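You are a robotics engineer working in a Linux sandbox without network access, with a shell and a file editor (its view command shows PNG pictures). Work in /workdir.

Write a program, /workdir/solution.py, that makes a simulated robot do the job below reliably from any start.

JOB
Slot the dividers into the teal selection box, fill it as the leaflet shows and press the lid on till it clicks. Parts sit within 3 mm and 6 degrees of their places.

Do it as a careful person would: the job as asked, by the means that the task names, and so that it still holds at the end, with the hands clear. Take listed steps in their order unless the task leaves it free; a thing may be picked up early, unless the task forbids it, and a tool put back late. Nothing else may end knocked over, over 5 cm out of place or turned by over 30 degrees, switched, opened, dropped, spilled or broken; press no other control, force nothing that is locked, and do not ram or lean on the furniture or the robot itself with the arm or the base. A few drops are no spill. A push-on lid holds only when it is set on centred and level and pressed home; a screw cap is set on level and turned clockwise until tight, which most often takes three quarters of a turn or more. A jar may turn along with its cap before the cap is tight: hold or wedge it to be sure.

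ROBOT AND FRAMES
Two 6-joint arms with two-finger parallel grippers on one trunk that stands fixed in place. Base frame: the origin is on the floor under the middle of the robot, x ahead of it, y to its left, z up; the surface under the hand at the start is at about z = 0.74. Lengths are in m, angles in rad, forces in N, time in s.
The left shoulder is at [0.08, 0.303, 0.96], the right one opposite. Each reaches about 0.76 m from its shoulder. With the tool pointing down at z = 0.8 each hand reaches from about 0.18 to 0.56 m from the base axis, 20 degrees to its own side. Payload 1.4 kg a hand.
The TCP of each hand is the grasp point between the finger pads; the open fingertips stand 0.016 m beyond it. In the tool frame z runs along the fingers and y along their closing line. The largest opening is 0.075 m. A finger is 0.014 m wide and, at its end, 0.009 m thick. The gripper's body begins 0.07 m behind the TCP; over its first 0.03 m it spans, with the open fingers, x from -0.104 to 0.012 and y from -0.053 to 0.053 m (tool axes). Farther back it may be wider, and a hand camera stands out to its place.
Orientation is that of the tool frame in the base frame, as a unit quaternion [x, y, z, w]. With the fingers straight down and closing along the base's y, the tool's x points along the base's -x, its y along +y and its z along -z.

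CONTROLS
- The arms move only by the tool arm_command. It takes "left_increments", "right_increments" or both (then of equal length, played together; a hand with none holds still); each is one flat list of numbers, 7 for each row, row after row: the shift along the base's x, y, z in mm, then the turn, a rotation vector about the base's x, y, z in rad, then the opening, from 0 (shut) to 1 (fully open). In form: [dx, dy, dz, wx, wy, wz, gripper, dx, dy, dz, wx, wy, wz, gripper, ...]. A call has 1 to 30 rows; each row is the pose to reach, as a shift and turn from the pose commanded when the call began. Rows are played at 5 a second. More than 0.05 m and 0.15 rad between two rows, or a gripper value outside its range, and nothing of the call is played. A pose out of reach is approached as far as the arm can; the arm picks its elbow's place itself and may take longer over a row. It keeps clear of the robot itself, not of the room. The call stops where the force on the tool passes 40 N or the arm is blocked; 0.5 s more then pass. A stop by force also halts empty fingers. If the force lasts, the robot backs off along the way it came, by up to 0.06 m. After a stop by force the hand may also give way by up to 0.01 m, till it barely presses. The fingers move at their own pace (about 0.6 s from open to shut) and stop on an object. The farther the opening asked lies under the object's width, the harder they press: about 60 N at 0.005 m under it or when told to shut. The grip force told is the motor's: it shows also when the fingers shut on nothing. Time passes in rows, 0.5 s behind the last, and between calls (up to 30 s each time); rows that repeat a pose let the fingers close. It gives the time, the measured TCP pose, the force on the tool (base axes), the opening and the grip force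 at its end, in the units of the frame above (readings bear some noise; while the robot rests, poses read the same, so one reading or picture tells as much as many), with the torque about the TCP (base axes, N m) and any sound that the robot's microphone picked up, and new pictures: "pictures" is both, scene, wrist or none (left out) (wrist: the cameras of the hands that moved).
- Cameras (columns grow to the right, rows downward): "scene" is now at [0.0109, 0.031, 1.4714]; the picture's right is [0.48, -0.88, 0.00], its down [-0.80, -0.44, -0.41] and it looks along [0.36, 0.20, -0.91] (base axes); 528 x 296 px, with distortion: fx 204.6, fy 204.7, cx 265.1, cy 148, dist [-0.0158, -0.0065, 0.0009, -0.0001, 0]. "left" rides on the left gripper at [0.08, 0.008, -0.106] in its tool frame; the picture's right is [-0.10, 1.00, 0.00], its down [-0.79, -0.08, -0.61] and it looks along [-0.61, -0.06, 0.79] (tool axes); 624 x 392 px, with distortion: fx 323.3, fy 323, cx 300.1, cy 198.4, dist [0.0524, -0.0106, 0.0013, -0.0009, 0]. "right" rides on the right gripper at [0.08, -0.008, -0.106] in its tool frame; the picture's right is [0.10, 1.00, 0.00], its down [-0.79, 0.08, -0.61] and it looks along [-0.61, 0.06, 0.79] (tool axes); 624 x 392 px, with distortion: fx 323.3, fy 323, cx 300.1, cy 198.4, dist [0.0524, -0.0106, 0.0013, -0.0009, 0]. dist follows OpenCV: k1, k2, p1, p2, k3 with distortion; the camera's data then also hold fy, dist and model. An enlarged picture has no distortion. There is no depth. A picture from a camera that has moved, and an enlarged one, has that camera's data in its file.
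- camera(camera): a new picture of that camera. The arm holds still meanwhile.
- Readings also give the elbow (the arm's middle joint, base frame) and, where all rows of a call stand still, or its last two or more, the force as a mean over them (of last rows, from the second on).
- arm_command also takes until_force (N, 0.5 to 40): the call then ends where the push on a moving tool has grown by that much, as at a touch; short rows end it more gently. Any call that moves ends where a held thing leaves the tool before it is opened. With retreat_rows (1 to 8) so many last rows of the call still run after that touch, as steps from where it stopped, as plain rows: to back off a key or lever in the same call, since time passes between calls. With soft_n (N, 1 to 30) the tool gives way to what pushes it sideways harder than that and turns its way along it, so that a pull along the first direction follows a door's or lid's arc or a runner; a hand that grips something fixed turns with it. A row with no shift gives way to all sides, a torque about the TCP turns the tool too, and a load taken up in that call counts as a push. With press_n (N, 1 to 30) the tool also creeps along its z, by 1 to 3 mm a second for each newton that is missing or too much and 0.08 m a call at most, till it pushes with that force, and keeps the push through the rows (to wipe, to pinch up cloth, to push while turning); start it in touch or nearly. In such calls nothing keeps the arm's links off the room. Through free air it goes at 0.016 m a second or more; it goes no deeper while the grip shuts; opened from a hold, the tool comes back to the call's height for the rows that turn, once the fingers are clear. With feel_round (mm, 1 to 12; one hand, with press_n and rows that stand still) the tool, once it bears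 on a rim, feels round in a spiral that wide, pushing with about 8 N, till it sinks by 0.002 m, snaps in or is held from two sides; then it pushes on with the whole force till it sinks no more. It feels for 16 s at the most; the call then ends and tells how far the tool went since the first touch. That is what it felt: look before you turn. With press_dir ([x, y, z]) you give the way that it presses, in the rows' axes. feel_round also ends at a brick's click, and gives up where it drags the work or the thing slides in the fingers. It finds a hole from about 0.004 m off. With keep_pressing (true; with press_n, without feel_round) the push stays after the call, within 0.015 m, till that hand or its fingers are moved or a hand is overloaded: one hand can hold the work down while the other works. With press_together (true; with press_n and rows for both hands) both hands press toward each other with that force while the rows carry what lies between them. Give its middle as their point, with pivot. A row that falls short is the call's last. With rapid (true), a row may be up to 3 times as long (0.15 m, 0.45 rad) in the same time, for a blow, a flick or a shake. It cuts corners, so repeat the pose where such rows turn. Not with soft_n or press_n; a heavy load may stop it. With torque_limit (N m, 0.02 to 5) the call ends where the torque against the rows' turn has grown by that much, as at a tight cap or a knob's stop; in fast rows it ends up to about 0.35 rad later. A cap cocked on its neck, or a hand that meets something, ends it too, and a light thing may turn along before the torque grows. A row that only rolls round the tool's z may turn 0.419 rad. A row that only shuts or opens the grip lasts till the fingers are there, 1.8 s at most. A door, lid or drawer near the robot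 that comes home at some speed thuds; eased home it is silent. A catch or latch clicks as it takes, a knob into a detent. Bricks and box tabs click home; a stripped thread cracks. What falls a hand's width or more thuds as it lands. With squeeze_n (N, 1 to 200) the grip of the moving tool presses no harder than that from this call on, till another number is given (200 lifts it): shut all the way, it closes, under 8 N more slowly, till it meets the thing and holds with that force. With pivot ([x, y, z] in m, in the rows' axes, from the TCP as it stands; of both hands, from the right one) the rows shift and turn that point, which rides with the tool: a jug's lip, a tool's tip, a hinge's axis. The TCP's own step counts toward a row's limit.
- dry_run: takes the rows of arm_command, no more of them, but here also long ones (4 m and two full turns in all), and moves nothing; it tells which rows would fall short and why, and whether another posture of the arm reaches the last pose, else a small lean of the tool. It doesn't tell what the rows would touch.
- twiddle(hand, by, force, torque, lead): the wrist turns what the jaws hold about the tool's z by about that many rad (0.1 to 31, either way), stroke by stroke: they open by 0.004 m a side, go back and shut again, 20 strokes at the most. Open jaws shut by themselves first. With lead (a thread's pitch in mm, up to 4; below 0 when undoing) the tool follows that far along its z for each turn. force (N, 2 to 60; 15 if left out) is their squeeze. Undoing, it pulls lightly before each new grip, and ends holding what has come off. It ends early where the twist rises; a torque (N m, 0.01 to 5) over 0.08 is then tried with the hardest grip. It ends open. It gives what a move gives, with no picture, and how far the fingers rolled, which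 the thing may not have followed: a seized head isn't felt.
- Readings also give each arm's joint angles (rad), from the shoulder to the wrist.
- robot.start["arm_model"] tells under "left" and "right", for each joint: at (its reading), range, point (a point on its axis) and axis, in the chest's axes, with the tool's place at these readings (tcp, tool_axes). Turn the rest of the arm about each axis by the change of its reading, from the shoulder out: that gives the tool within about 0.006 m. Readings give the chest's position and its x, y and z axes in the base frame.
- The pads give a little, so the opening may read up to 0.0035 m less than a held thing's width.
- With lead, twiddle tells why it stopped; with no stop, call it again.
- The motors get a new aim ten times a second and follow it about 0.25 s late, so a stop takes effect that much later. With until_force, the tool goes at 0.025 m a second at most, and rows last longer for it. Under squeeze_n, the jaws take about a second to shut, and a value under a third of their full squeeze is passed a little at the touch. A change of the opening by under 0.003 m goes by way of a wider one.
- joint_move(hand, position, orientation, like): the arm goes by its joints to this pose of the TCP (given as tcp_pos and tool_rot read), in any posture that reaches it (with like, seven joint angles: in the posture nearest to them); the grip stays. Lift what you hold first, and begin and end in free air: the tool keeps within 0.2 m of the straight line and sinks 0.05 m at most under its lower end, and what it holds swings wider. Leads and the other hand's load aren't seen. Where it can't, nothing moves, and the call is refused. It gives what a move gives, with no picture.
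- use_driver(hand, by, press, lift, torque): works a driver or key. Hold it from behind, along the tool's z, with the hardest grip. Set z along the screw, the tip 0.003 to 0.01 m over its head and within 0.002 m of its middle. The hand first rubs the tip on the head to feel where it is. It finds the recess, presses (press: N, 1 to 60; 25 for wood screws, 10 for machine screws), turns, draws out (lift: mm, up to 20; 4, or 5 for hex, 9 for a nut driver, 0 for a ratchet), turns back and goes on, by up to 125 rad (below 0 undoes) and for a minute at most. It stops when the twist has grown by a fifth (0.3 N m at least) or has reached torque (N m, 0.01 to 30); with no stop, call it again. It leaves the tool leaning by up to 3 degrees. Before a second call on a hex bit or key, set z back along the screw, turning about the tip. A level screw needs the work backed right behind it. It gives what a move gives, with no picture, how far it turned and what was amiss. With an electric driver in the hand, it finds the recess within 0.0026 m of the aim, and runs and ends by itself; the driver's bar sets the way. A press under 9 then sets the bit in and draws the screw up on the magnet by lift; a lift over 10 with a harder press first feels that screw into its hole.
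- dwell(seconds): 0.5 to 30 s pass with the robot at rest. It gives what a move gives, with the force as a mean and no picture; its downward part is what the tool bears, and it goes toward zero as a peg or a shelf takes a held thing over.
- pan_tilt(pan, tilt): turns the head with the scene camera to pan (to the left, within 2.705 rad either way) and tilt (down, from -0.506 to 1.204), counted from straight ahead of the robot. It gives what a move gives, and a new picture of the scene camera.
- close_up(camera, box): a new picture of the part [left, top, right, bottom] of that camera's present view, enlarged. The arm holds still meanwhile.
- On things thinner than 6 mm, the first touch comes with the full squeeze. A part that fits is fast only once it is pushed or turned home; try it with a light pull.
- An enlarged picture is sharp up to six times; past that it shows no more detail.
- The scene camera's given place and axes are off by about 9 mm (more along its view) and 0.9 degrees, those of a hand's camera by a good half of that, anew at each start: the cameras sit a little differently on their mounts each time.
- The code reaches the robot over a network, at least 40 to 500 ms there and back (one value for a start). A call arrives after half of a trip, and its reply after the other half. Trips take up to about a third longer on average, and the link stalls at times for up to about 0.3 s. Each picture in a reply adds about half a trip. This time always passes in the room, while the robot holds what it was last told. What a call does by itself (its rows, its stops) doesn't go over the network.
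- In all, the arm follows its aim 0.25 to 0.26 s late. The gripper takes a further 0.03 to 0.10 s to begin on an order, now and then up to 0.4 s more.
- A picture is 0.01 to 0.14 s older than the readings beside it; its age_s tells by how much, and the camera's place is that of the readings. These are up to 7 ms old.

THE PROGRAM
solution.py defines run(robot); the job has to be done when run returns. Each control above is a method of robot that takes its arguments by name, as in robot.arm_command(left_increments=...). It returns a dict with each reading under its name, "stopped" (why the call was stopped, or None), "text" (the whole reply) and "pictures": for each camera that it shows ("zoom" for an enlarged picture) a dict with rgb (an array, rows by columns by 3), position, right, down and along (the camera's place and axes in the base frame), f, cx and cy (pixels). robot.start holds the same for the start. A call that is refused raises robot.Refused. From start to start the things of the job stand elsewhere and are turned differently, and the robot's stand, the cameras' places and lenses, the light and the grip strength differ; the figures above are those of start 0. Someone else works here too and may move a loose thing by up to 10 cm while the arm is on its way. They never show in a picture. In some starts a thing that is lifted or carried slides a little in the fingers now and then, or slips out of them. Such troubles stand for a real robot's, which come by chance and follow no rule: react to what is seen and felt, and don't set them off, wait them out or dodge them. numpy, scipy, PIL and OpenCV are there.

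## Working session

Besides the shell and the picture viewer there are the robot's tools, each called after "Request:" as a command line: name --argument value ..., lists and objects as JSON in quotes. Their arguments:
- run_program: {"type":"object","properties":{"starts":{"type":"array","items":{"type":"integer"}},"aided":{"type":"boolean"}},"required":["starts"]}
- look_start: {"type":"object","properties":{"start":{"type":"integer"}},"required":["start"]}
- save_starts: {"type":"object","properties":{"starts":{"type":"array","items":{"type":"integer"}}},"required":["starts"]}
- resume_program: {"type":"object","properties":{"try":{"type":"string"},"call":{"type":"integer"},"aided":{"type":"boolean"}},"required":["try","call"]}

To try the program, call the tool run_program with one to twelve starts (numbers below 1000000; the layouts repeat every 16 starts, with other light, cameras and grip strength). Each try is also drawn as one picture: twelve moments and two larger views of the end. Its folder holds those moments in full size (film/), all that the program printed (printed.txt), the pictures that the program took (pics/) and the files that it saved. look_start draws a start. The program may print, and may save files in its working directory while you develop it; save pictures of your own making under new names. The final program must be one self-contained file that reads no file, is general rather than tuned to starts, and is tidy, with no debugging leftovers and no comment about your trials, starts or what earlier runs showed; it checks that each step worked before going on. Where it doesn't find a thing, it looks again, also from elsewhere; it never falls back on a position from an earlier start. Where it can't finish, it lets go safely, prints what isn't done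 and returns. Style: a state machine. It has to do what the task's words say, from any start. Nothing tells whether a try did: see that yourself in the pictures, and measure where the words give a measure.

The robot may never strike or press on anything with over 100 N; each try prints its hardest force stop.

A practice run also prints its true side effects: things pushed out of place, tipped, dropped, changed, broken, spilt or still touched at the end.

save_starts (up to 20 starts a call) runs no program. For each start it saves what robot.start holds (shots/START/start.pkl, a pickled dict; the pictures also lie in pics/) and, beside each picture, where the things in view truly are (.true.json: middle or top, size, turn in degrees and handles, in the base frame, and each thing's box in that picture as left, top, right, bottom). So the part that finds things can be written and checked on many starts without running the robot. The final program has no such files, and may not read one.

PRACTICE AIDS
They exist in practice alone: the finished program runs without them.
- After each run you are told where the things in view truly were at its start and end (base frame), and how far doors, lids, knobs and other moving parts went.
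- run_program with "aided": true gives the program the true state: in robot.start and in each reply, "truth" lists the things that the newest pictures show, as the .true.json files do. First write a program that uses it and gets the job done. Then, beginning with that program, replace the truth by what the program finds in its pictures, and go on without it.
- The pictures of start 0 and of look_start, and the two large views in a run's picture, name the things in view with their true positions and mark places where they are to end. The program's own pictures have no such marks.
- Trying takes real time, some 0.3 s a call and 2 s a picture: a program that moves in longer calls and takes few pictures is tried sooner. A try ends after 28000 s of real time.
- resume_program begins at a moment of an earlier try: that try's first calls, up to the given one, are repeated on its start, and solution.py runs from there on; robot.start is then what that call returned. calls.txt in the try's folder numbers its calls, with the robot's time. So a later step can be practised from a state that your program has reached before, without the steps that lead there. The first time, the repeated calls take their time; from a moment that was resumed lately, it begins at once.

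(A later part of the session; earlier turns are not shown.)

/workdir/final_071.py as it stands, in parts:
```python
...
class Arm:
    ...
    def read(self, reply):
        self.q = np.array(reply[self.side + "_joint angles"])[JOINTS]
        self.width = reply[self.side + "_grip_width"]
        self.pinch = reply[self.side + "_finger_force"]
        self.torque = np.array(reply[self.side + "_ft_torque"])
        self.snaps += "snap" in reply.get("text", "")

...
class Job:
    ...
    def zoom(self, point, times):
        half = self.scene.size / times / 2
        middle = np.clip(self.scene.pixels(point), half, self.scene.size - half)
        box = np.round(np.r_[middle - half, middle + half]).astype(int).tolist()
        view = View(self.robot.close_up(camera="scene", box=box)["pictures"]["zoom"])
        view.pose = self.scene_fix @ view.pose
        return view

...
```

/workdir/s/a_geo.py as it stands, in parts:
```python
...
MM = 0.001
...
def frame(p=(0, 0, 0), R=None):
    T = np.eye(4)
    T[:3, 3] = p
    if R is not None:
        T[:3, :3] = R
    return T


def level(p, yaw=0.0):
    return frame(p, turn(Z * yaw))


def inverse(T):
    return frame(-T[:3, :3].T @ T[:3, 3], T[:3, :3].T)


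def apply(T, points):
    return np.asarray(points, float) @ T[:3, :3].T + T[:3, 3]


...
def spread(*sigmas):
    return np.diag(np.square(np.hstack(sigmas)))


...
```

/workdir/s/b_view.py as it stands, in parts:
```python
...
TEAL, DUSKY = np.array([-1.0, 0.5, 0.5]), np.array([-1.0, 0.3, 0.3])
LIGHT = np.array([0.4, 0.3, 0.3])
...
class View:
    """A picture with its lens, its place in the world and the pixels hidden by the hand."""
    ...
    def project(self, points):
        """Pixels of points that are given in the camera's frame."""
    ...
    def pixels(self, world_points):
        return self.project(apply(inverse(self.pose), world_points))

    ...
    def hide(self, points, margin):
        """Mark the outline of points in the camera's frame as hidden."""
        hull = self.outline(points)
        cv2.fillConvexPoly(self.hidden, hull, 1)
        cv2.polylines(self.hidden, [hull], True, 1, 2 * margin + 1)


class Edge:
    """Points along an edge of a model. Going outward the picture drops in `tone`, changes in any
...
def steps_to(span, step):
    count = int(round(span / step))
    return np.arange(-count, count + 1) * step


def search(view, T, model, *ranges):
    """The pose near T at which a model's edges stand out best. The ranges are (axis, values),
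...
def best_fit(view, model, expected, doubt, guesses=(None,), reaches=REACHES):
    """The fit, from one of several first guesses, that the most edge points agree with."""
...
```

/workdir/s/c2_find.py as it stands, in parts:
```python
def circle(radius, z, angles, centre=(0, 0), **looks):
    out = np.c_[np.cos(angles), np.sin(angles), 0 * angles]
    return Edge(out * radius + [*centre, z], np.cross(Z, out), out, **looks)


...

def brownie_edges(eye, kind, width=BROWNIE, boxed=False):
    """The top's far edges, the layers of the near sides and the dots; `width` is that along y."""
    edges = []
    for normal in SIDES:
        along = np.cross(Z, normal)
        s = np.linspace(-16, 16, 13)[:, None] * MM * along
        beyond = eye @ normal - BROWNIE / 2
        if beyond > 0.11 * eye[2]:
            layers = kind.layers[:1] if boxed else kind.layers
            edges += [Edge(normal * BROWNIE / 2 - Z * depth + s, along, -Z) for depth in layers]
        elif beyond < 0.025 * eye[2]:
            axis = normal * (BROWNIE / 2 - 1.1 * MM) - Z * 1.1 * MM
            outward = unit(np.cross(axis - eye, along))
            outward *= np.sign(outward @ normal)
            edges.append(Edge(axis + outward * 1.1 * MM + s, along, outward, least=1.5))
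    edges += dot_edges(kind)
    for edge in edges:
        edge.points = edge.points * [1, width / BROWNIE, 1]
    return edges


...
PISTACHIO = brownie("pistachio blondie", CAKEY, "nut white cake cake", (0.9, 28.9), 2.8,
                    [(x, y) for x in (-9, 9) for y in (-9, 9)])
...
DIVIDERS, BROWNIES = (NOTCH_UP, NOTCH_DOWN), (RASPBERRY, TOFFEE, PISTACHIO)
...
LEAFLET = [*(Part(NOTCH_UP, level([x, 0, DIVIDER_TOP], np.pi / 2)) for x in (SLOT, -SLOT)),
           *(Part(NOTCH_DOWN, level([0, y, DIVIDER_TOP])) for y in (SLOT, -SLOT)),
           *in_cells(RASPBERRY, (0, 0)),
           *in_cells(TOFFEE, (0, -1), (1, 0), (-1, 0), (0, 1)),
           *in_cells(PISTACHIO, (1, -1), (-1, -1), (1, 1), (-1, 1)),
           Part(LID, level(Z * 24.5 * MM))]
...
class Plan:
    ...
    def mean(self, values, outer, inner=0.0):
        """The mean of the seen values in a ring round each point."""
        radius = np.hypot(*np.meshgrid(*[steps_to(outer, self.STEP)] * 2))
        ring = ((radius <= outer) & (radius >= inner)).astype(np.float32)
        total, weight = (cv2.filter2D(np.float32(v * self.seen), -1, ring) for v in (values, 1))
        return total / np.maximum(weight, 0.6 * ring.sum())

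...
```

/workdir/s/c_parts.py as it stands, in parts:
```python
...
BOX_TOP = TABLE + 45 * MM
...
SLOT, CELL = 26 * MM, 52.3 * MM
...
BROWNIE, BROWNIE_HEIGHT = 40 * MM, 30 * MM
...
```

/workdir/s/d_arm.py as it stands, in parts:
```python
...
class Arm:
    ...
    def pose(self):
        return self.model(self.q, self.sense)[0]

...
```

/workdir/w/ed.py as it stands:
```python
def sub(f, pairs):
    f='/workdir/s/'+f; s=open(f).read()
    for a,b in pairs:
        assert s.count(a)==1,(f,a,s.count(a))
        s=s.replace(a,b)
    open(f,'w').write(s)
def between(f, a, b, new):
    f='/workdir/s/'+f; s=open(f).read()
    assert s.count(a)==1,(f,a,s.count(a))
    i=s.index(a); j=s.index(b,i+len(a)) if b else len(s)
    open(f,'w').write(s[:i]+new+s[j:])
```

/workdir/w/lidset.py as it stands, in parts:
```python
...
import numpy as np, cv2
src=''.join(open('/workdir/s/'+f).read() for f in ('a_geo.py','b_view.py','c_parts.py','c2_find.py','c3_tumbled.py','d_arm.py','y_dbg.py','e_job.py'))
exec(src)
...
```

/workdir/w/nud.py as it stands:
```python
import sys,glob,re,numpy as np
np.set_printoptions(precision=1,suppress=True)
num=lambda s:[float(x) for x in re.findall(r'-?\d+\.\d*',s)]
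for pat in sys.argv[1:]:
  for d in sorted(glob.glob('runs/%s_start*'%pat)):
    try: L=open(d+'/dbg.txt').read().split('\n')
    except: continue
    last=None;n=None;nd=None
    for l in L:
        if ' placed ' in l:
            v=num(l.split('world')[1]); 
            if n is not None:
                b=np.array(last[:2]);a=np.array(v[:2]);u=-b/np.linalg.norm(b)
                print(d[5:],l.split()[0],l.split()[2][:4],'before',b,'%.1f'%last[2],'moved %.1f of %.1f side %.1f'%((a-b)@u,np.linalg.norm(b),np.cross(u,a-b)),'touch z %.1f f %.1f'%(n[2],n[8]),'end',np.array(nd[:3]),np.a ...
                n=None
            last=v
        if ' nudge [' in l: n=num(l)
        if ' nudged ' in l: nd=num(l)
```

```bash
cd /workdir && python3 w/acc.py; python3 w/nud.py 060 069 2>/dev/null | cut -c1-150 | head -60
```

```text
true rms [0.73282811 0.85526691] sorted [1.8 1.8 1.8 1.8 1.9 1.9 2.1 2.2 2.3 2.5]
hand err [ 0.11296296 -0.06759259] [0.55077262 0.56056002] [1.4 1.5 1.7 1.8 1.8 1.9]
head err [ 0.29047619 -0.07047619] [0.86250177 0.40471596] [2.1 2.1 2.2 2.5 2.5 2.9]
0.3 [0.54605491 0.47414681] [1.2 1.3 1.3 1.3 1.3 1.3]
0.5 [0.60021538 0.4311152 ] [1.3 1.3 1.4 1.5 1.6 1.8]
0.7 [0.68888092 0.40511957] [1.6 1.6 1.7 1.8 2.  2.2]
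[321.0, -1.0, 1.0, -0.3, 2.5, -0.0, 0.7, 1.0, 0.1, 2.5, 1.0, 0.0]
[334.0, 0.0, 0.0, -1.4, -1.8, -1.0, -1.0, 1.0, 0.7, -1.9, 0.8, 0.0]
[334.0, -1.0, 0.0, -2.1, -0.8, -1.6, -0.7, 0.8, -1.6, -1.2, 0.7, 0.0]
[296.0, 0.0, -1.0, 0.2, 2.1, -0.3, 1.6, 0.9, -0.9, 1.7, 1.0, 0.0]
[333.0, 1.0, 1.0, -1.7, 0.9, -1.5, 1.3, 1.0, -1.6, 1.1, 1.0, 0.0]
[298.0, 0.0, 1.0, -1.4, -1.3, -0.8, -1.0, 1.0, 1.5, -1.3, 0.7, 0.0]
[334.0, 1.0, 0.0, 0.3, -1.8, -0.5, -0.6, 0.9, -0.8, -1.4, 0.9, 0.0]
[299.0, 0.0, 1.0, -0.6, -1.7, -0.2, -0.8, 0.8, 0.9, -0.7, 0.6, 0.0]
[320.0, 0.0, -1.0, -1.4, 1.1, -1.3, 0.5, 1.0, -1.6, 0.5, 1.0, 0.0]
[322.0, 1.0, 0.0, -1.3, 1.2, -1.1, 1.0, 1.0, -1.4, 1.9, 1.0, 1.0]
head share 0 11 [1.39218599 0.4926736 ]
hand share 0 1 [0.8 0.6]
head share 0.7 24 [1.41774469 0.37472212]
hand share 0.7 21 [0.79192352 0.63882332]
head share 0.9 70 [0.49871263 0.40848151]
hand share 0.9 86 [0.48620505 0.54452881]
060_start272 236 rasp before [-1.8 -1. ] 0.1 moved 3.1 of 2.1 side 0.2 touch z 4.4 f 5.7 end [ 1.4 -0.6 -0.8] [-1.7  1.2  1.5]
060_start272 347 toff before [-1.8 -0.5] 0.0 moved 1.7 of 1.9 side -0.4 touch z 3.5 f 8.0 end [ 2.2 -0.4 -0.7] [-0.5 -0.4  1.2]
060_start273 380 pist before [ 2.2 -0.3] 0.1 moved 5.4 of 2.2 side -0.2 touch z 6.6 f 5.5 end [-1.3 -0.8 -1.4] [ 1.8 -3.7 -0.7]
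060_start273 395 pist before [-3.1  0.6] 0.7 moved 0.8 of 3.2 side 0.2 touch z 7.5 f 5.9 end [-0.9 -0.2 -1.9] [ 3.  -3.8 -1.3]
060_start273 408 pist before [-2.3  0.6] 0.5 moved 2.0 of 2.4 side -0.2 touch z 6.7 f 5.1 end [-1.1  0.6 -1.5] [-1.2  0.5 -1.5]
060_start273 524 pist before [-0.9 -2.4] -0.3 moved 1.8 of 2.6 side 0.1 touch z 6.2 f 5.2 end [ 0.2 -0.6 -1.6] [-0.7 -0.4 -0.2]
060_start274 244 toff before [-0.1  2.6] 0.0 moved 2.7 of 2.6 side -0.5 touch z 4.0 f 5.2 end [ 1.7  0.6 -0.7] [-0.5 -0.4  1.7]
060_start274 349 toff before [-2.   1.4] 0.1 moved 1.3 of 2.4 side -0.8 touch z 4.2 f 5.6 end [ 2.6 -1.9 -1.8] [-2.1  1.7 -0.6]
060_start274 466 pist before [-1.5 -1.6] 0.0 moved 1.8 of 2.2 side -0.2 touch z 5.4 f 5.8 end [ 0.6 -0.2 -2. ] [-2.8  1.2  1.3]
060_start275 292 toff before [-0.2  2.4] -0.1 moved 0.9 of 2.4 side 0.1 touch z 5.2 f 3.7 end [-0.9 -0.5 -1.3] [-0.1  0.3 -0.3]
060_start275 513 toff before [-0.1  1.4] -0.2 moved 0.8 of 1.4 side -0.3 touch z 4.1 f 5.4 end [-0.5 -0.1 -1.4] [-0.4  1.5  1.9]
060_start276 440 pist before [ 0.2 -2.4] -0.4 moved 1.7 of 2.4 side 0.6 touch z 6.4 f 6.7 end [ 1.8 -0.  -1.2] [ 0.6 -0.7 -0.4]
060_start277 285 toff before [-0.6  1.9] 0.2 moved 3.7 of 2.0 side 0.7 touch z 5.1 f 4.6 end [-0.  -0.5 -0.4] [ 2.7 -2.1  1.3]
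060_start277 389 toff before [-0.7 -1.7] -0.1 moved 1.4 of 1.8 side -0.4 touch z 3.9 f 5.6 end [ 1.1  0.3 -0.7] [ 2.3 -0.3  0.2]
060_start277 592 toff before [ 1.3 -1.4] 0.3 moved 3.2 of 1.9 side -1.0 touch z 5.5 f 4.0 end [-0.5 -0.2 -2.1] [ 0.3 -0.4 -1.1]
060_start277 606 toff before [-0.1  1.6] -0.7 moved 0.2 of 1.6 side -0.2 touch z 4.3 f 5.5 end [ 0.9  0.2 -1.5] [-1.   1.1  2. ]
060_start278 233 toff before [-0.8  2. ] -0.6 moved 0.7 of 2.2 side -0.3 touch z 4.6 f 3.7 end [-2.1  0.5 -3.2] [-2.4  3.6  0. ]
060_start278 458 pist before [ 2.  -0.6] -0.2 moved 2.7 of 2.1 side -0.7 touch z 6.6 f 9.7 end [-2.  -1.2 -1.1] [ 0.3 -0.9 -0.6]
060_start279 384 toff before [-2.4  0.4] 0.4 moved 1.7 of 2.4 side 0.5 touch z 4.2 f 4.8 end [ 0.2 -0.3 -3.3] [-0.8  1.5  4. ]
060_start280 451 toff before [0.8 1.1] 0.3 moved 1.9 of 1.4 side 0.1 touch z 3.8 f 3.6 end [ 0.4  0.1 -1.6] [-1.5  3.   0.2]
060_start282 304 toff before [-1.9  0.7] 0.1 moved 1.8 of 2.0 side 0.0 touch z 4.5 f 4.8 end [ 1.6  0.3 -1.1] [-2.2  1.2  1. ]
060_start283 351 toff before [0.2 1.8] 0.3 moved -0.3 of 1.8 side -0.0 touch z 5.2 f 5.5 end [-0.6 -0.6 -0.9] [ 3.  -2.6 -0.3]
060_start283 362 toff before [0.2 2.1] 0.1 moved 2.9 of 2.1 side 0.3 touch z 4.7 f 5.7 end [-0.6 -0.  -1.7] [ 0.   0.6 -0.2]
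060_start283 406 pist before [-1.4 -1.3] 0.0 moved 0.2 of 1.9 side -0.5 touch z 7.3 f 4.4 end [-1.7  0.1 -0.1] [-1.2  2.2 -0.8]
060_start283 529 pist before [ 0.9 -2.1] 0.5 moved 1.0 of 2.3 side 0.1 touch z 7.3 f 6.9 end [-0.1 -1.8 -1. ] [ 2.6 -3.  -0.3]
069_start296 575 pist before [-1.8 -1. ] 0.0 moved 2.6 of 2.1 side 0.4 touch z 6.0 f 8.0 end [ 0.3  0.3 -2.3] [ 0.7 -0.6 -1.6]
069_start297 337 pist before [ 1.9 -0.2] 0.1 moved 1.5 of 1.9 side -0.1 touch z 7.4 f 5.0 end [-1.3 -1.5  0.5] [1.9 0.1 0.2]
069_start298 375 toff before [0.3 1.9] -0.1 moved 3.0 of 1.9 side -0.6 touch z 3.5 f 5.5 end [ 1.6  0.7 -0.9] [-2.1  1.8  0.1]
069_start299 268 toff before [-0.3  3.4] 0.4 moved 0.8 of 3.4 side -0.3 touch z 4.8 f 4.1 end [-2.2  0.6 -2.6] [ 1.  -1.1 -0.3]
069_start299 278 toff before [-0.5  2.6] 0.2 moved 1.5 of 2.6 side 0.1 touch z 4.4 f 4.8 end [-1.  -0.5 -2. ] [-1.   2.4 -0.5]
069_start299 511 toff before [0.2 1.7] 0.5 moved 0.2 of 1.7 side 0.3 touch z 5.1 f 5.7 end [-0.9 -0.4 -0.4] [-2.9  2.8 -0.3]
069_start299 523 toff before [0.5 1.5] 0.7 moved 0.8 of 1.6 side 0.1 touch z 4.9 f 4.6 end [-1.3  0.1 -0.8] [-1.3  1.4 -0.3]
069_start320 243 toff before [-1.9  1.2] -0.5 moved 0.9 of 2.2 side -0.3 touch z 3.9 f 7.1 end [ 2.9 -1.1 -0.1] [-2.3  3.   2.4]
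069_start321 423 toff before [-3.2  0.9] 2.6 moved 3.5 of 3.3 side 0.2 touch z 4.9 f 4.8 end [ 1.9 -1.3 -1.2] [-1.6  0.9  1.2]
069_start322 248 toff before [-0.9  1.6] -0.1 moved 4.6 of 1.8 side 0.2 touch z 4.7 f 4.4 end [ 0.4  0.7 -1.1] [-1.1  1.6 -0.4]
069_start322 260 toff before [ 1.5 -2.3] -0.1 moved 2.4 of 2.7 side 0.1 touch z 4.8 f 5.4 end [-0.3  0.1 -1.6] [-1.7  2.2  0.6]
069_start322 425 pist before [-0.9  2.5] -0.6 moved 4.7 of 2.7 side -1.6 touch z 5.8 f 5.3 end [ 0.6  0.  -2.5] [-1.6  1.7 -0.4]
069_start322 437 pist before [-0.8 -2.5] -0.8 moved 0.4 of 2.6 side 0.2 touch z 6.3 f 4.9 end [-0.5  0.7 -2.3] [-1.   1.9 -1.2]
069_start322 452 pist before [-0.9 -2.1] -0.9 moved 2.0 of 2.3 side 0.1 touch z 5.1 f 6.0 end [-0.5 -0.3 -2.2] [-0.9  0.6 -0.2]
069_start322 570 toff before [-1.2  2. ] 0.6 moved 4.1 of 2.3 side -1.9 touch z 3.0 f 4.9 end [ 1.  -0.  -1.8] [-1.1  1.7  1.7]
069_start322 582 toff before [-0.7 -2.5] -0.1 moved 3.3 of 2.6 side 1.3 touch z 4.1 f 5.8 end [ 0.7  0.3 -1.4] [-3.4  1.2  0.8]
069_start323 222 rasp before [-0.1  1.9] 0.2 moved 3.0 of 1.9 side 0.1 touch z 3.6 f 5.3 end [-0.2  1.7 -1.5] [-4.   2.9  0.4]
069_start323 296 toff before [0.7 1.7] -0.1 moved 1.0 of 1.8 side 0.6 touch z 4.8 f 6.2 end [-0.1 -0.1 -3.9] [-4.3  6.9 -1.5]
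069_start332 434 toff before [-2.7 -0.4] 0.2 moved 1.2 of 2.7 side -0.2 touch z 3.9 f 5.1 end [ 0.6  0.6 -0.8] [0.4 0.2 0.4]
069_start332 576 toff before [-1.3  1.7] 0.1 moved 2.7 of 2.1 side -0.1 touch z 4.0 f 4.7 end [ 0.8 -0.1 -0.9] [ 0.2 -0.9  0.9]
069_start333 253 toff before [-1.8 -0.8] -0.9 moved 0.1 of 2.0 side -0.6 touch z 6.5 f 4.8 end [-1.  -0.1 -0.3] [-1.8  1.9 -0.4]
069_start333 268 toff before [-1.5 -1.3] -0.9 moved 2.8 of 2.0 side -0.2 touch z 6.0 f 5.2 end [-1.3  0.5 -1. ] [-1.2  2.9 -0.4]
069_start333 489 pist before [ 1.5 -1.6] -0.4 moved 5.2 of 2.2 side 0.4 touch z 6.4 f 6.0 end [-0.3  0.4 -2.4] [ 0.2  1.4 -0.1]
069_start333 501 pist before [-2.3  1.9] -1.2 moved 0.3 of 3.0 side -0.0 touch z 8.1 f 4.9 end [-0.8 -0.4 -1.8] [-1.5  2.  -0.3]
069_start333 515 pist before [-2.1  1.7] -1.3 moved 0.7 of 2.7 side 0.1 touch z 7.0 f 6.3 end [-4.3 -1.6 -5.1] [ 0.2  0.1 -0.3]
069_start334 450 pist before [0.5 1.8] 0.5 moved 1.3 of 1.9 side 0.3 touch z 6.7 f 4.3 end [-0.9 -0.1 -3. ] [ 0.1  0.  -1.4]
069_start335 444 pist before [-2.2  0.7] 0.3 moved 4.0 of 2.3 side -0.8 touch z 6.4 f 8.0 end [-0.3  0.  -1.4] [ 0.  -0.7  0.5]
069_start335 503 pist before [ 1.5 -1.4] -0.3 moved 2.8 of 2.1 side 1.1 touch z 6.7 f 6.7 end [ 0.6  0.3 -1.4] [-3.   0.7 -0.3]
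```

```bash
cd /workdir && cat > w/aud.py <<'P'
import sys,glob,os,json,pickle,numpy as np,cv2
sys.path.insert(0,'/workdir')
from final_071 import *
T={'069_start296':"262 -16 315 -16 289 11 289 -42|288 -15 288 37 341 -16 236 -16 289 -66 341 -68 341 36 237 -69 237 38",
'069_start297':"415 -17 363 -16 389 10 389 -43|390 -16 336 -17 441 -16 389 37 389 -69 338 35 442 37 442 -68 336 -68",
'069_start298':"364 36 417 36 391 62 390 10|389 36 391 -15 442 36 389 87 337 36 338 -16 337 89 441 -16 443 88",
'069_start299':"363 -65 416 -64 390 -91 389 -38|389 -64 390 -117 338 -65 389 -14 443 -64 338 -118 442 -13 441 -117 338 -13",
'069_start320':"264 85 317 86 290 111 291 59|290 86 290 138 342 85 238 85 289 34 238 33 237 138 343 137 342 34",
'069_start321':"363 -16 416 -16 390 -42 389 11|389 -16 337 -15 390 -68 389 36 442 -15 337 39 442 36 337 -67 441 -67",
'069_start322':"312 35 366 35 339 8 339 61|338 34 286 35 339 86 390 36 339 -18 287 87 392 87 288 -17 391 -18",
'069_start323':"313 -16 365 -16 339 -42 339 11|339 -17 390 -15 338 37 339 -67 286 -16 391 37 391 -68 286 -68 286 37",
'069_start332':"312 -16 365 -16 339 10 339 -43|338 -16 339 -68 391 -16 339 37 286 -16 287 -67 391 37 391 -67 287 35",
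'069_start333':"364 -114 417 -114 391 -141 390 -88|390 -114 337 -114 442 -114 390 -63 391 -167 442 -166 338 -62 338 -167 441 -61",
'069_start334':"363 -114 416 -114 389 -88 389 -141|388 -116 389 -63 390 -167 335 -115 442 -116 441 -168 338 -63 337 -165 442 -63",
'069_start335':"417 86 364 86 391 59 391 112|390 85 390 35 442 85 391 137 338 86 338 34 442 137 443 33 339 138",
'070_start324':"418 85 365 85 391 111 392 58|391 84 443 84 339 84 390 136 391 32 442 32 339 135 443 136 338 32",
'070_start325':"418 86 365 86 391 60 391 112|390 86 443 86 339 86 391 138 391 34 340 138 442 138 443 34 339 35",
'070_start326':"364 -115 416 -115 390 -142 390 -89|390 -115 338 -114 444 -115 389 -62 389 -167 441 -166 336 -64 337 -168 442 -64",
'070_start327':"314 -115 367 -115 341 -141 341 -89|340 -115 393 -115 340 -62 340 -169 288 -116 289 -167 287 -63 392 -167 393 -63",
'070_start328':"263 -15 316 -16 290 11 290 -42|290 -16 289 37 342 -17 238 -16 289 -68 237 -68 238 36 342 36 341 -67",
'070_start329':"418 -14 365 -14 391 13 391 -40|390 -14 340 -14 444 -14 391 39 391 -66 339 38 444 38 339 -66 443 -67",
'070_start330':"364 34 417 34 390 8 390 61|390 34 390 -17 443 35 337 35 390 88 337 -19 338 86 443 -17 442 86",
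'070_start331':"363 -64 416 -64 390 -90 390 -37|390 -64 389 -117 337 -63 390 -13 442 -64 337 -116 442 -13 442 -117 336 -13",
'070_start340':"417 86 364 86 391 113 390 60|391 86 442 86 337 86 389 139 389 34 339 34 338 138 443 34 443 138",
'070_start341':"417 86 364 86 390 112 390 60|390 85 442 87 338 86 391 138 390 34 338 138 442 138 442 34 337 33",
'070_start342':"364 -116 417 -116 390 -143 390 -90|391 -116 338 -116 391 -64 443 -115 391 -169 442 -166 337 -64 338 -168 443 -65",
'070_start343':"314 -115 366 -115 340 -142 341 -89|340 -115 339 -62 287 -115 338 -167 393 -116 287 -167 289 -63 392 -167 394 -61",
'071_start336':"264 86 317 86 291 112 290 59|289 85 290 139 342 87 238 85 290 34 238 33 239 139 342 138 343 34",
'071_start337':"363 -14 416 -14 389 -40 389 13|390 -14 389 37 389 -67 337 -15 442 -13 337 39 441 38 337 -64 440 -67",
'071_start338':"315 34 367 35 341 8 341 61|341 35 288 35 340 87 393 34 341 -16 289 87 392 88 289 -17 393 -18",
'071_start339':"314 -14 367 -15 340 -41 341 12|338 -15 339 -67 287 -15 391 -15 340 37 393 -65 288 -67 392 38 287 37",
'071_start344':"263 -16 316 -16 289 11 289 -42|289 -14 341 -16 237 -16 289 36 290 -68 340 -69 237 36 341 36 238 -68",
'071_start345':"418 -14 365 -14 391 13 391 -40|391 -14 339 -15 445 -13 391 38 391 -67 339 38 443 39 339 -66 444 -65",
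'071_start346':"363 35 416 35 390 62 389 9|388 35 388 -16 441 35 389 88 336 35 337 -17 441 88 440 -17 337 88",
'071_start347':"363 -64 416 -64 389 -91 390 -38|390 -65 390 -117 336 -65 390 -12 441 -65 336 -117 442 -14 442 -118 338 -13",
'071_start348':"314 -15 367 -15 341 -41 341 12|340 -16 339 -67 392 -16 288 -14 340 35 288 -67 393 36 392 -66 288 37",
'071_start349':"364 -114 417 -114 390 -140 390 -88|390 -114 338 -115 444 -114 390 -62 390 -166 443 -167 339 -63 337 -166 442 -62",
'071_start350':"363 -115 416 -115 390 -89 389 -141|389 -116 390 -62 390 -169 337 -116 443 -116 442 -169 336 -65 338 -169 443 -63",
'071_start351':"416 85 364 86 390 112 390 59|390 85 390 34 442 84 390 138 338 86 338 33 443 139 442 32 339 138"}
def load(f):
    j=json.load(open(f[:-4]+'.json')); j['rgb']=cv2.imread(f)[...,::-1]; return j
if __name__=='__main__':
    r='071_start339'
    fs=sorted(glob.glob('runs/%s/pics/*zoom.png'%r))
    print(fs[-3:]); print(open(fs[-2][:-4]+'.json').read())
    for r in T:
        fs=sorted(glob.glob('runs/%s/pics/*zoom.png'%r))
        print(r,[(os.path.basename(f)[:3],round(json.load(open(f[:-4]+'.json')).get('f',0))) for f in fs[-4:]])
P
python3 w/aud.py
```

```text
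['runs/071_start339/pics/637_zoom.png', 'runs/071_start339/pics/656_zoom.png', 'runs/071_start339/pics/686_zoom.png']
{"position": [0.023, 0.0001, 1.4748], "right": [0.0005, -1.0, 0.0], "down": [-0.8907, -0.0005, -0.4545], "along": [0.4545, 0.0002, -0.8907], "f": 978.3, "cx": 253.1, "cy": 109.7, "age_s": 0.043}
069_start296 [('552', 1025), ('553', 1014), ('629', 1155), ('666', 1155)]
069_start297 [('138', 1041), ('171', 1041), ('474', 1041), ('513', 1041)]
069_start298 [('547', 1001), ('623', 1146), ('662', 759), ('693', 1146)]
069_start299 [('194', 937), ('545', 934), ('576', 937), ('608', 937)]
069_start320 [('351', 863), ('517', 983), ('523', 983), ('553', 983)]
069_start321 [('358', 975), ('359', 964), ('597', 1103), ('644', 1103)]
069_start322 [('604', 1122), ('637', 1122), ('644', 1122), ('680', 1122)]
069_start323 [('450', 1006), ('579', 1145), ('585', 1145), ('637', 1145)]
069_start332 [('580', 886), ('751', 1014), ('757', 1014), ('814', 1014)]
069_start333 [('252', 672), ('409', 676), ('592', 1009), ('634', 1009)]
069_start334 [('175', 1066), ('402', 710), ('590', 1066), ('621', 1066)]
069_start335 [('538', 993), ('555', 993), ('574', 662), ('604', 993)]
070_start324 [('639', 1092), ('658', 1092), ('678', 1092), ('713', 1092)]
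070_start325 [('460', 800), ('461', 791), ('642', 900), ('680', 900)]
070_start326 [('182', 906), ('216', 906), ('627', 906), ('660', 906)]
070_start327 [('147', 1046), ('180', 1046), ('555', 1046), ('590', 1046)]
070_start328 [('515', 878), ('516', 867), ('556', 993), ('595', 993)]
070_start329 [('160', 980), ('206', 980), ('547', 980), ('584', 980)]
070_start330 [('442', 795), ('443', 785), ('620', 895), ('653', 895)]
070_start331 [('138', 919), ('171', 919), ('470', 919), ('505', 919)]
070_start340 [('240', 870), ('241', 856), ('535', 978), ('576', 978)]
070_start341 [('489', 828), ('490', 827), ('491', 817), ('523', 935)]
070_start342 [('421', 871), ('519', 987), ('525', 987), ('566', 991)]
070_start343 [('170', 1136), ('190', 1136), ('577', 1136), ('614', 1136)]
071_start336 [('223', 1131), ('572', 1131), ('616', 1131), ('677', 1131)]
071_start337 [('406', 782), ('664', 891), ('708', 891), ('765', 891)]
071_start338 [('190', 891), ('226', 891), ('622', 891), ('656', 891)]
071_start339 [('631', 978), ('637', 978), ('656', 978), ('686', 974)]
071_start344 [('530', 800), ('607', 908), ('613', 908), ('650', 908)]
071_start345 [('513', 794), ('514', 792), ('515', 778), ('552', 897)]
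071_start346 [('187', 1024), ('487', 1024), ('518', 1024), ('554', 1024)]
071_start347 [('175', 907), ('593', 907), ('612', 907), ('647', 907)]
071_start348 [('160', 894), ('202', 894), ('580', 894), ('616', 894)]
071_start349 [('514', 953), ('533', 953), ('567', 953), ('602', 953)]
071_start350 [('195', 1055), ('622', 1055), ('639', 1055), ('679', 1055)]
071_start351 [('200', 905), ('515', 905), ('522', 905), ('565', 905)]
```

```bash
cd /workdir && cat > w/aud2.py <<'P'
import sys; sys.path.insert(0,'w')
from aud import *
from multiprocessing import Pool
def prep(r):
    fs=sorted(glob.glob('runs/%s/pics/*zoom.png'%r))
    F=[json.load(open(f[:-4]+'.json'))['f'] for f in fs]
    f=[f for f,k in zip(fs[:-1],F) if abs(k-F[-1])<8][-1]
    d,b=[np.array(x.split(),float).reshape(-1,2)*MM for x in T[r].split('|')]
    c=d.mean(0); box=level([*c,BOX_TOP]); view=View(load(f))
    exp=inverse(view.pose)@box
    doubt=spread([20*MM]*3,[0.015]*2,0.03)
    g=[exp@frame([x*MM,y*MM,0]) for x in range(-24,25,8) for y in range(-24,25,8)]
    fit=best_fit(view,box_edges,exp,doubt,g)
    view.pose=box@inverse(fit.T)
    for it in range(2):
        for p in LEAFLET[:-1]: view.hide(apply(inverse(view.pose)@box@p.pose,p.kind.corners),2)
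        fit=best_fit(view,box_edges,inverse(view.pose)@box,spread([2*MM]*3,[0.006]*3),reaches=(4,2.5,2))
        view.pose=box@inverse(fit.T); view.hidden[:]=0
    rel=b-c; cell=np.round(rel/CELL)
    return dict(r=r,pic=view.picture,pose=view.pose,box=box,share=fit.share,err={tuple(k):e for k,e in zip(cell.astype(int).tolist(),rel-cell*CELL)})
if __name__=='__main__':
    S=Pool(4).map(prep,list(T)); pickle.dump(S,open('w/aud.pkl','wb')); print([round(s['share'],2) for s in S])
P
python3 w/aud2.py; nproc
cat > w/aud3.py <<'P'
import sys; sys.path.insert(0,'w')
from aud import *
S=pickle.load(open('w/aud.pkl','rb'))
def measure(s,model_of,doubt=spread([4*MM]*2,0.3*MM,[0.003]*2,0.1),draw=None):
    view=View(s['pic']); view.pose=s['pose']; out=[]
    for p in LEAFLET[4:-1]:
        k=tuple(np.round(p.pose[:2,3]/CELL).astype(int).tolist())
        model=model_of(p); exp=inverse(view.pose)@s['box']@p.pose
        near=steps_to(6*MM,MM)
        g=[exp,search(view,exp,model,(0,near),(1,near),(5,steps_to(0.28,0.07)))]
        fit=best_fit(view,model,exp,doubt,g,(5,3,2,2))
        out.append((BROWNIES.index(p.kind),*k,*s['err'][k]/MM,*fit.shift[:2]/MM,fit.share))
        if draw is not None:
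            for e in model(inverse(fit.T)[:3,3]):
                for uv in view.project(apply(fit.T,e.points)): cv2.circle(draw,tuple(np.round((uv+0.5)*4).astype(int).tolist()),1,(0,255,0),-1)
    return out
def report(R):
    d=R[:,5:7]-R[:,3:5]
    print('all',d.mean(0).round(2),d.std(0).round(2),np.sort(np.linalg.norm(d,axis=1))[-6:].round(1),'share min',np.sort(R[:,7])[:4].round(2))
    for k in sorted({tuple(x) for x in R[:,:3]}):
        m=np.all(R[:,:3]==k,1); print(np.array(k,int),d[m].mean(0).round(2),d[m].std(0).round(2),R[m,7].mean().round(2))
if __name__=='__main__':
    R=np.array([x for s in S for x in measure(s,lambda p:p.kind.model(boxed=True))]); report(R)
    d=R[:,5:7]-R[:,3:5]
    for i in np.argsort(-np.abs(d[:,0]))[:14]: print(S[i//9]['r'],R[i].round(1).tolist())
    print()
    for i in np.argsort(-np.linalg.norm(R[:,3:5],axis=1))[:14]: print(S[i//9]['r'],R[i].round(1).tolist())
P
python3 w/aud3.py
```

```text
[0.97, 1.0, 0.83, 1.0, 0.64, 0.98, 0.83, 0.97, 0.95, 1.0, 1.0, 1.0, 1.0, 1.0, 1.0, 1.0, 0.98, 1.0, 0.9, 1.0, 1.0, 1.0, 1.0, 1.0, 1.0, 0.95, 0.86, 0.98, 0.96, 0.97, 0.85, 1.0, 0.92, 1.0, 1.0, 1.0]
2
all [0.28 0.05] [1.08 0.48] [ 3.1  3.4  3.5  4.2  4.5 10.1] share min [0.44 0.46 0.47 0.48]
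[0 0 0] [0.67 0.  ] [1.32 0.42] 0.88
[ 1 -1  0] [-0.17  0.14] [0.78 0.79] 0.8
[ 1  0 -1] [0.5  0.05] [1.22 0.4 ] 0.79
[1 0 1] [0.71 0.05] [1.11 0.37] 0.76
[1 1 0] [-0.55  0.08] [1.66 0.42] 0.99
[ 2 -1 -1] [ 0.14 -0.01] [0.43 0.44] 0.99
[ 2 -1  1] [0.19 0.14] [0.58 0.44] 0.99
[ 2  1 -1] [ 0.49 -0.07] [0.68 0.4 ] 0.99
[2 1 1] [0.49 0.04] [0.56 0.42] 0.99
069_start320 [1.0, 1.0, 0.0, -0.8, -0.3, -10.9, -0.2, 1.0]
069_start320 [0.0, 0.0, 0.0, -0.5, 0.8, -5.0, 0.8, 0.5]
069_start320 [2.0, 1.0, -1.0, -0.8, 1.0, 2.7, 0.3, 0.6]
069_start320 [1.0, 0.0, -1.0, -1.5, 1.0, 1.8, 0.2, 0.6]
070_start324 [1.0, 0.0, 1.0, -1.5, -1.0, 1.6, -0.5, 0.7]
069_start320 [1.0, 0.0, 1.0, -0.5, 0.5, 2.3, 0.4, 0.5]
069_start320 [2.0, 1.0, 1.0, 0.2, -0.5, 3.0, -0.4, 0.5]
070_start325 [0.0, 0.0, 0.0, -1.2, 0.0, 1.5, 0.6, 0.8]
071_start339 [1.0, 0.0, 1.0, -0.5, -0.8, 2.2, -1.1, 0.8]
070_start329 [0.0, 0.0, 0.0, -1.2, -0.3, 1.4, 0.0, 0.8]
071_start346 [0.0, 0.0, 0.0, -1.5, -0.3, 1.1, -0.2, 0.7]
070_start327 [1.0, 0.0, -1.0, -0.7, -1.7, 1.7, -1.3, 0.6]
069_start323 [1.0, 0.0, -1.0, 0.0, 1.0, 2.4, 0.8, 0.7]
070_start326 [1.0, 0.0, 1.0, -1.0, 0.9, 1.3, 0.5, 0.7]

071_start348 [1.0, 0.0, 1.0, -0.7, -2.5, -1.3, -1.5, 1.0]
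070_start342 [2.0, 1.0, -1.0, -0.5, 2.5, -0.3, 1.6, 1.0]
071_start350 [2.0, -1.0, 1.0, -1.2, -2.3, -0.8, -1.7, 1.0]
071_start339 [0.0, 0.0, 0.0, -2.5, -0.5, -1.8, -0.5, 1.0]
069_start321 [2.0, -1.0, 1.0, -0.2, 2.5, 0.0, 2.4, 1.0]
070_start343 [2.0, 1.0, 1.0, 1.5, 1.9, 1.4, 1.6, 1.0]
070_start343 [1.0, 0.0, -1.0, -2.2, 0.5, -1.8, 0.1, 0.8]
069_start334 [0.0, 0.0, 0.0, -1.3, -1.8, -1.4, -1.8, 1.0]
070_start331 [2.0, -1.0, 1.0, -1.5, -1.5, -1.1, -1.2, 1.0]
069_start334 [1.0, -1.0, 0.0, -2.0, -0.8, -1.7, -1.3, 0.8]
069_start296 [1.0, 0.0, -1.0, 0.3, 2.0, -1.0, 1.8, 1.0]
071_start347 [2.0, 1.0, 1.0, 0.2, -2.0, 0.5, -1.5, 1.0]
070_start324 [2.0, -1.0, 1.0, -0.2, -2.0, 0.4, -1.2, 1.0]
071_start337 [2.0, -1.0, -1.0, 0.0, 2.0, -0.1, 1.9, 1.0]
```

```bash
cd /workdir && cat > w/aud4.py <<'P'
import sys; sys.path.insert(0,'w')
from aud3 import *
ims=[]
for r in ('070_start324','070_start325','070_start327','071_start346'):
    s=[s for s in S if s['r']==r][0]
    im=cv2.resize(np.ascontiguousarray(s['pic']['rgb'][...,::-1]),None,fx=4,fy=4,interpolation=cv2.INTER_CUBIC)
    measure(s,lambda p:p.kind.model(boxed=True),draw=im)
    v=View(s['pic']); v.pose=s['pose']; c=(v.pixels(s['box'][:3,3])*4).astype(int)
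    ims.append(im[c[1]-150:c[1]+170,c[0]-350:c[0]+350])
cv2.imwrite('w/m1.png',np.vstack([np.hstack(ims[:2]),np.hstack(ims[2:])]))
P
python3 w/aud4.py
```

```text
(no output)
```

View /workdir/w/m1.png

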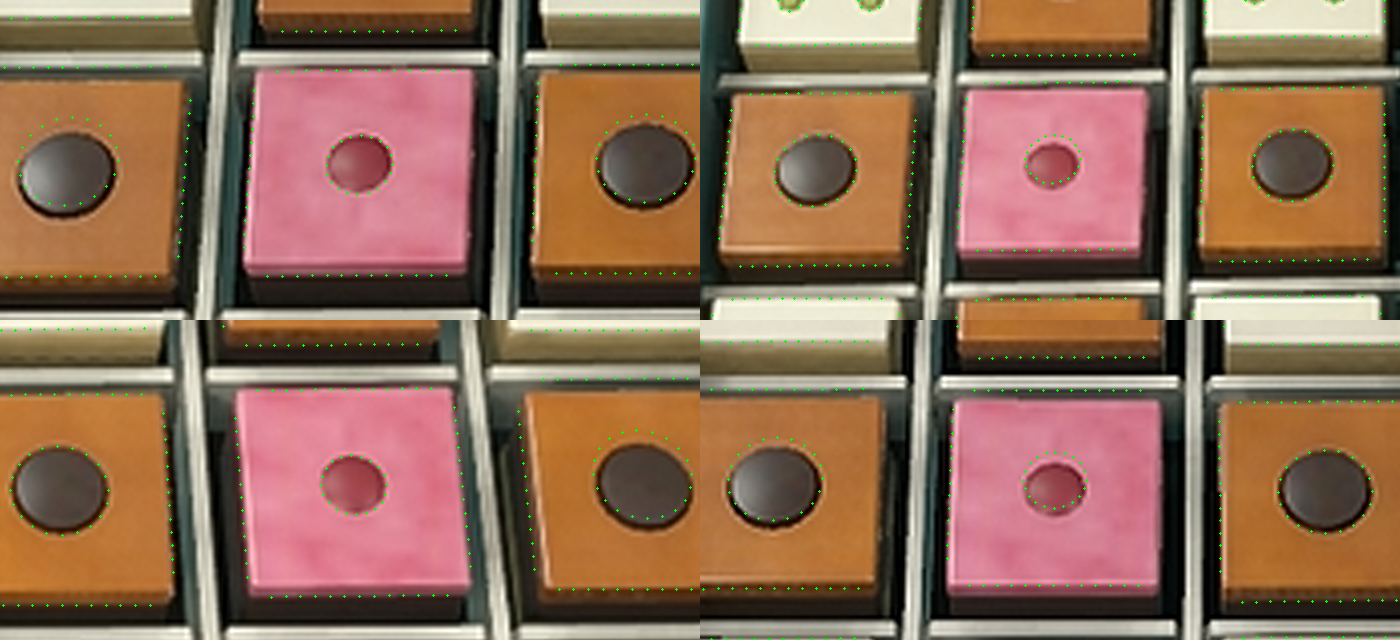

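```bash
cd /workdir && cat > w/aud5.py <<'P'
import sys; sys.path.insert(0,'w')
from aud3 import *
S[:]=[s for s in S if s['share']>0.8]
def toned(p,outline,layer):
    base=p.kind.model(boxed=True)
    def model(eye):
        es=base(eye)
        if p.kind is not PISTACHIO:
            for e in es:
                if e.tone is None:
                    e.tone = layer if np.allclose(e.outward[0],-Z) else outline
        return es
    return model
for name,o,l in (('now',None,None),('outline',-TEAL,None),('both',-TEAL,-TEAL),('outline+light',-TEAL,LIGHT)):
    R=np.array([x for s in S for x in measure(s,lambda p:toned(p,o,l))]); print(name); report(R)
    n=np.linalg.norm(R[:,5:7],axis=1); t=np.linalg.norm(R[:,3:5],axis=1)
    for th in (1.7,1.8,1.9,2.1): print('  th',th,'flagged',(n>th).sum(),'of',len(n),'worst unflagged',np.sort(t[n<=th])[-4:].round(1))
P
python3 w/aud5.py
```

```text
now
all [0.28 0.04] [0.82 0.43] [2.5 2.6 2.7 2.7 2.8 3.1] share min [0.44 0.46 0.47 0.53]
[0 0 0] [0.82 0.  ] [1.   0.43] 0.89
[ 1 -1  0] [-0.22  0.03] [0.72 0.5 ] 0.8
[ 1  0 -1] [0.42 0.08] [1.13 0.38] 0.8
[1 0 1] [0.65 0.06] [1.06 0.38] 0.76
[1 1 0] [-0.28  0.08] [0.4  0.42] 0.99
[ 2 -1 -1] [ 0.14 -0.02] [0.43 0.45] 1.0
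[ 2 -1  1] [0.15 0.13] [0.51 0.45] 1.0
[ 2  1 -1] [ 0.41 -0.05] [0.47 0.39] 1.0
[2 1 1] [0.43 0.04] [0.42 0.43] 1.0
  th 1.7 flagged 39 of 315 worst unflagged [2.1 2.1 2.1 2.6]
  th 1.8 flagged 32 of 315 worst unflagged [2.1 2.1 2.1 2.6]
  th 1.9 flagged 20 of 315 worst unflagged [2.1 2.3 2.6 2.6]
  th 2.1 flagged 8 of 315 worst unflagged [2.5 2.6 2.6 2.7]
outline
all [-0.01  0.03] [0.54 0.43] [1.3 1.3 1.3 1.4 1.7 1.7] share min [0.64 0.64 0.67 0.78]
[0 0 0] [0.17 0.01] [0.45 0.49] 0.97
[ 1 -1  0] [-0.45 -0.  ] [0.38 0.47] 0.9
[ 1  0 -1] [-0.4   0.04] [0.45 0.38] 0.96
[1 0 1] [-0.33  0.01] [0.34 0.4 ] 0.97
[1 1 0] [-0.24  0.07] [0.4  0.42] 0.99
[ 2 -1 -1] [ 0.14 -0.02] [0.43 0.45] 1.0
[ 2 -1  1] [0.15 0.13] [0.51 0.45] 1.0
[ 2  1 -1] [ 0.41 -0.05] [0.47 0.39] 1.0
[2 1 1] [0.43 0.04] [0.42 0.43] 1.0
  th 1.7 flagged 24 of 315 worst unflagged [2.1 2.1 2.1 2.6]
  th 1.8 flagged 18 of 315 worst unflagged [2.1 2.1 2.1 2.6]
  th 1.9 flagged 11 of 315 worst unflagged [2.1 2.3 2.6 2.6]
  th 2.1 flagged 5 of 315 worst unflagged [2.5 2.6 2.6 2.7]
both
all [0.02 0.03] [0.53 0.44] [1.3 1.3 1.3 1.6 1.7 1.8] share min [0.64 0.64 0.69 0.72]
[0 0 0] [0.28 0.04] [0.44 0.47] 1.0
[ 1 -1  0] [-0.44  0.  ] [0.36 0.46] 0.87
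[ 1  0 -1] [-0.36  0.04] [0.44 0.38] 0.87
[1 0 1] [-0.28  0.  ] [0.35 0.47] 0.92
[1 1 0] [-0.11  0.07] [0.37 0.42] 0.95
[ 2 -1 -1] [ 0.14 -0.02] [0.43 0.45] 1.0
[ 2 -1  1] [0.15 0.13] [0.51 0.45] 1.0
[ 2  1 -1] [ 0.41 -0.05] [0.47 0.39] 1.0
[2 1 1] [0.43 0.04] [0.42 0.43] 1.0
  th 1.7 flagged 22 of 315 worst unflagged [2.1 2.1 2.5 2.6]
  th 1.8 flagged 18 of 315 worst unflagged [2.1 2.1 2.5 2.6]
  th 1.9 flagged 10 of 315 worst unflagged [2.3 2.5 2.6 2.6]
  th 2.1 flagged 4 of 315 worst unflagged [2.5 2.6 2.6 2.7]
outline+light
all [-0.01  0.03] [0.54 0.43] [1.3 1.3 1.3 1.3 1.4 1.7] share min [0.64 0.64 0.65 0.67]
[0 0 0] [0.16 0.01] [0.45 0.49] 0.97
[ 1 -1  0] [-0.37 -0.  ] [0.39 0.47] 0.83
[ 1  0 -1] [-0.41  0.04] [0.45 0.38] 0.96
[1 0 1] [-0.35  0.01] [0.34 0.4 ] 0.97
[1 1 0] [-0.25  0.07] [0.4  0.42] 0.99
[ 2 -1 -1] [ 0.14 -0.02] [0.43 0.45] 1.0
[ 2 -1  1] [0.15 0.13] [0.51 0.45] 1.0
[ 2  1 -1] [ 0.41 -0.05] [0.47 0.39] 1.0
[2 1 1] [0.43 0.04] [0.42 0.43] 1.0
  th 1.7 flagged 26 of 315 worst unflagged [2.1 2.1 2.1 2.6]
  th 1.8 flagged 19 of 315 worst unflagged [2.1 2.1 2.1 2.6]
  th 1.9 flagged 12 of 315 worst unflagged [2.1 2.3 2.6 2.6]
  th 2.1 flagged 5 of 315 worst unflagged [2.5 2.6 2.6 2.7]
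```

```bash
cd /workdir && rm -rf s_bak_071 && cp -r s s_bak_071 && python3 - <<'P'
import sys
sys.path.insert(0,'w')
from ed import sub
sub('c_parts.py',[('''def brownie_edges(eye, kind, width=BROWNIE, boxed=False):
    """The top's far edges, the layers of the near sides and the dots; `width` is that along y."""
    edges = []
''','''def brownie_edges(eye, kind, width=BROWNIE, boxed=False, by_hue=False):
    """The top's far edges, the layers of the near sides and the dots; `width` is that along y.
    `by_hue` tells a reddish top by its colour from the bright dividers round it."""
    edges, tone = [], -TEAL if by_hue and kind is not PISTACHIO else None
'''),('''            edges.append(Edge(axis + outward * 1.1 * MM + s, along, outward, least=1.5))
''','''            edges.append(Edge(axis + outward * 1.1 * MM + s, along, outward, tone, 1.5))
''')])
P
grep -n "off_by_head\|HEAD_WEIGHT\|audited\|sight_placed" s/*.py
```

```text
s/e_job.py:13:        self.give, self.nudged, self.off_by_head = 2.5 * MM, np.zeros(3), None
s/e_job.py:187:HEAD_WEIGHTS = np.array([0.3, 0.6, 0])
s/e_job.py:200:        self.loose, self.placed, self.audited, self.vacant = [], {}, set(), []
s/e_job.py:437:        due = {place for place in self.placed if place.kind not in DIVIDERS} - self.audited
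s/e_job.py:829:    def sight_placed(self, view, move, least):
s/e_job.py:850:        seen = self.sight_placed(view, move, 0.6 if self.tries["examine"] else 0.72)
s/e_job.py:854:            seen = self.sight_placed(view, move, 0.5)
s/e_job.py:855:        if seen is not None and move.off_by_head is not None:
s/e_job.py:856:            seen = frame((move.off_by_head - (seen - self.place)[:3, 3]) * HEAD_WEIGHTS) @ seen
s/e_job.py:858:        move.off_by_head = None
s/e_job.py:869:        within = ((1.3 if move.goal in self.audited else 1.8) + 0.15 * self.tries["nudge"]) * MM
s/e_job.py:878:        self.audited.discard(place)
s/e_job.py:922:            if place.kind not in DIVIDERS and place not in self.audited:
s/e_job.py:923:                self.audited.add(place)
s/e_job.py:924:                self.move, seen = move, self.sight_placed(view, move, 0.5)
s/e_job.py:928:                    move.off_by_head = (seen - self.place)[:3, 3]
s/x14.py:37:    self.placed[move.goal] = move; self.audited.add(move.goal); self.loose.remove(move.part); self.tries.clear()
s/x16.py:18:    self.placed[move.goal] = move; self.audited.add(move.goal); self.loose.remove(move.part); self.tries.clear()
s/x17.py:12:            arm.grip(FULL_OPENING, 3); view = arm.look(); self.sight_box(arm, view); return self.sight_placed(view, move)
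s/x22.py:6:    job.placed = {p: None for p in LEAFLET[:13]}; job.audited = set(job.placed)
s/x25.py:26:    job.placed = {p: None for p in LEAFLET[:13]}; job.audited = set(job.placed)
s/y_dbg.py:46:    d['loose'] = [(p.kind.name, p.pose) for p in job.known() if p in job.loose]; d['placed'] = [(LEAFLET.index(p), m.arm.side, m.place, m.pitch, m.pick) for p, m in job.placed.items()]; d['audited'] = set(); d['fresh_start'] = NoneTraceback (most recent call last):
  File "<stdin>", line 4, in <module>
  File "/workdir/w/ed.py", line 4, in sub
    assert s.count(a)==1,(f,a,s.count(a))
           ^^^^^^^^^^^^^
AssertionError: ('/workdir/s/c_parts.py', 'def brownie_edges(eye, kind, width=BROWNIE, boxed=False):\n    """The top\'s far edges, the layers of the near sides and the dots; `width` is that along y."""\n    edges = []\n', 0)
```

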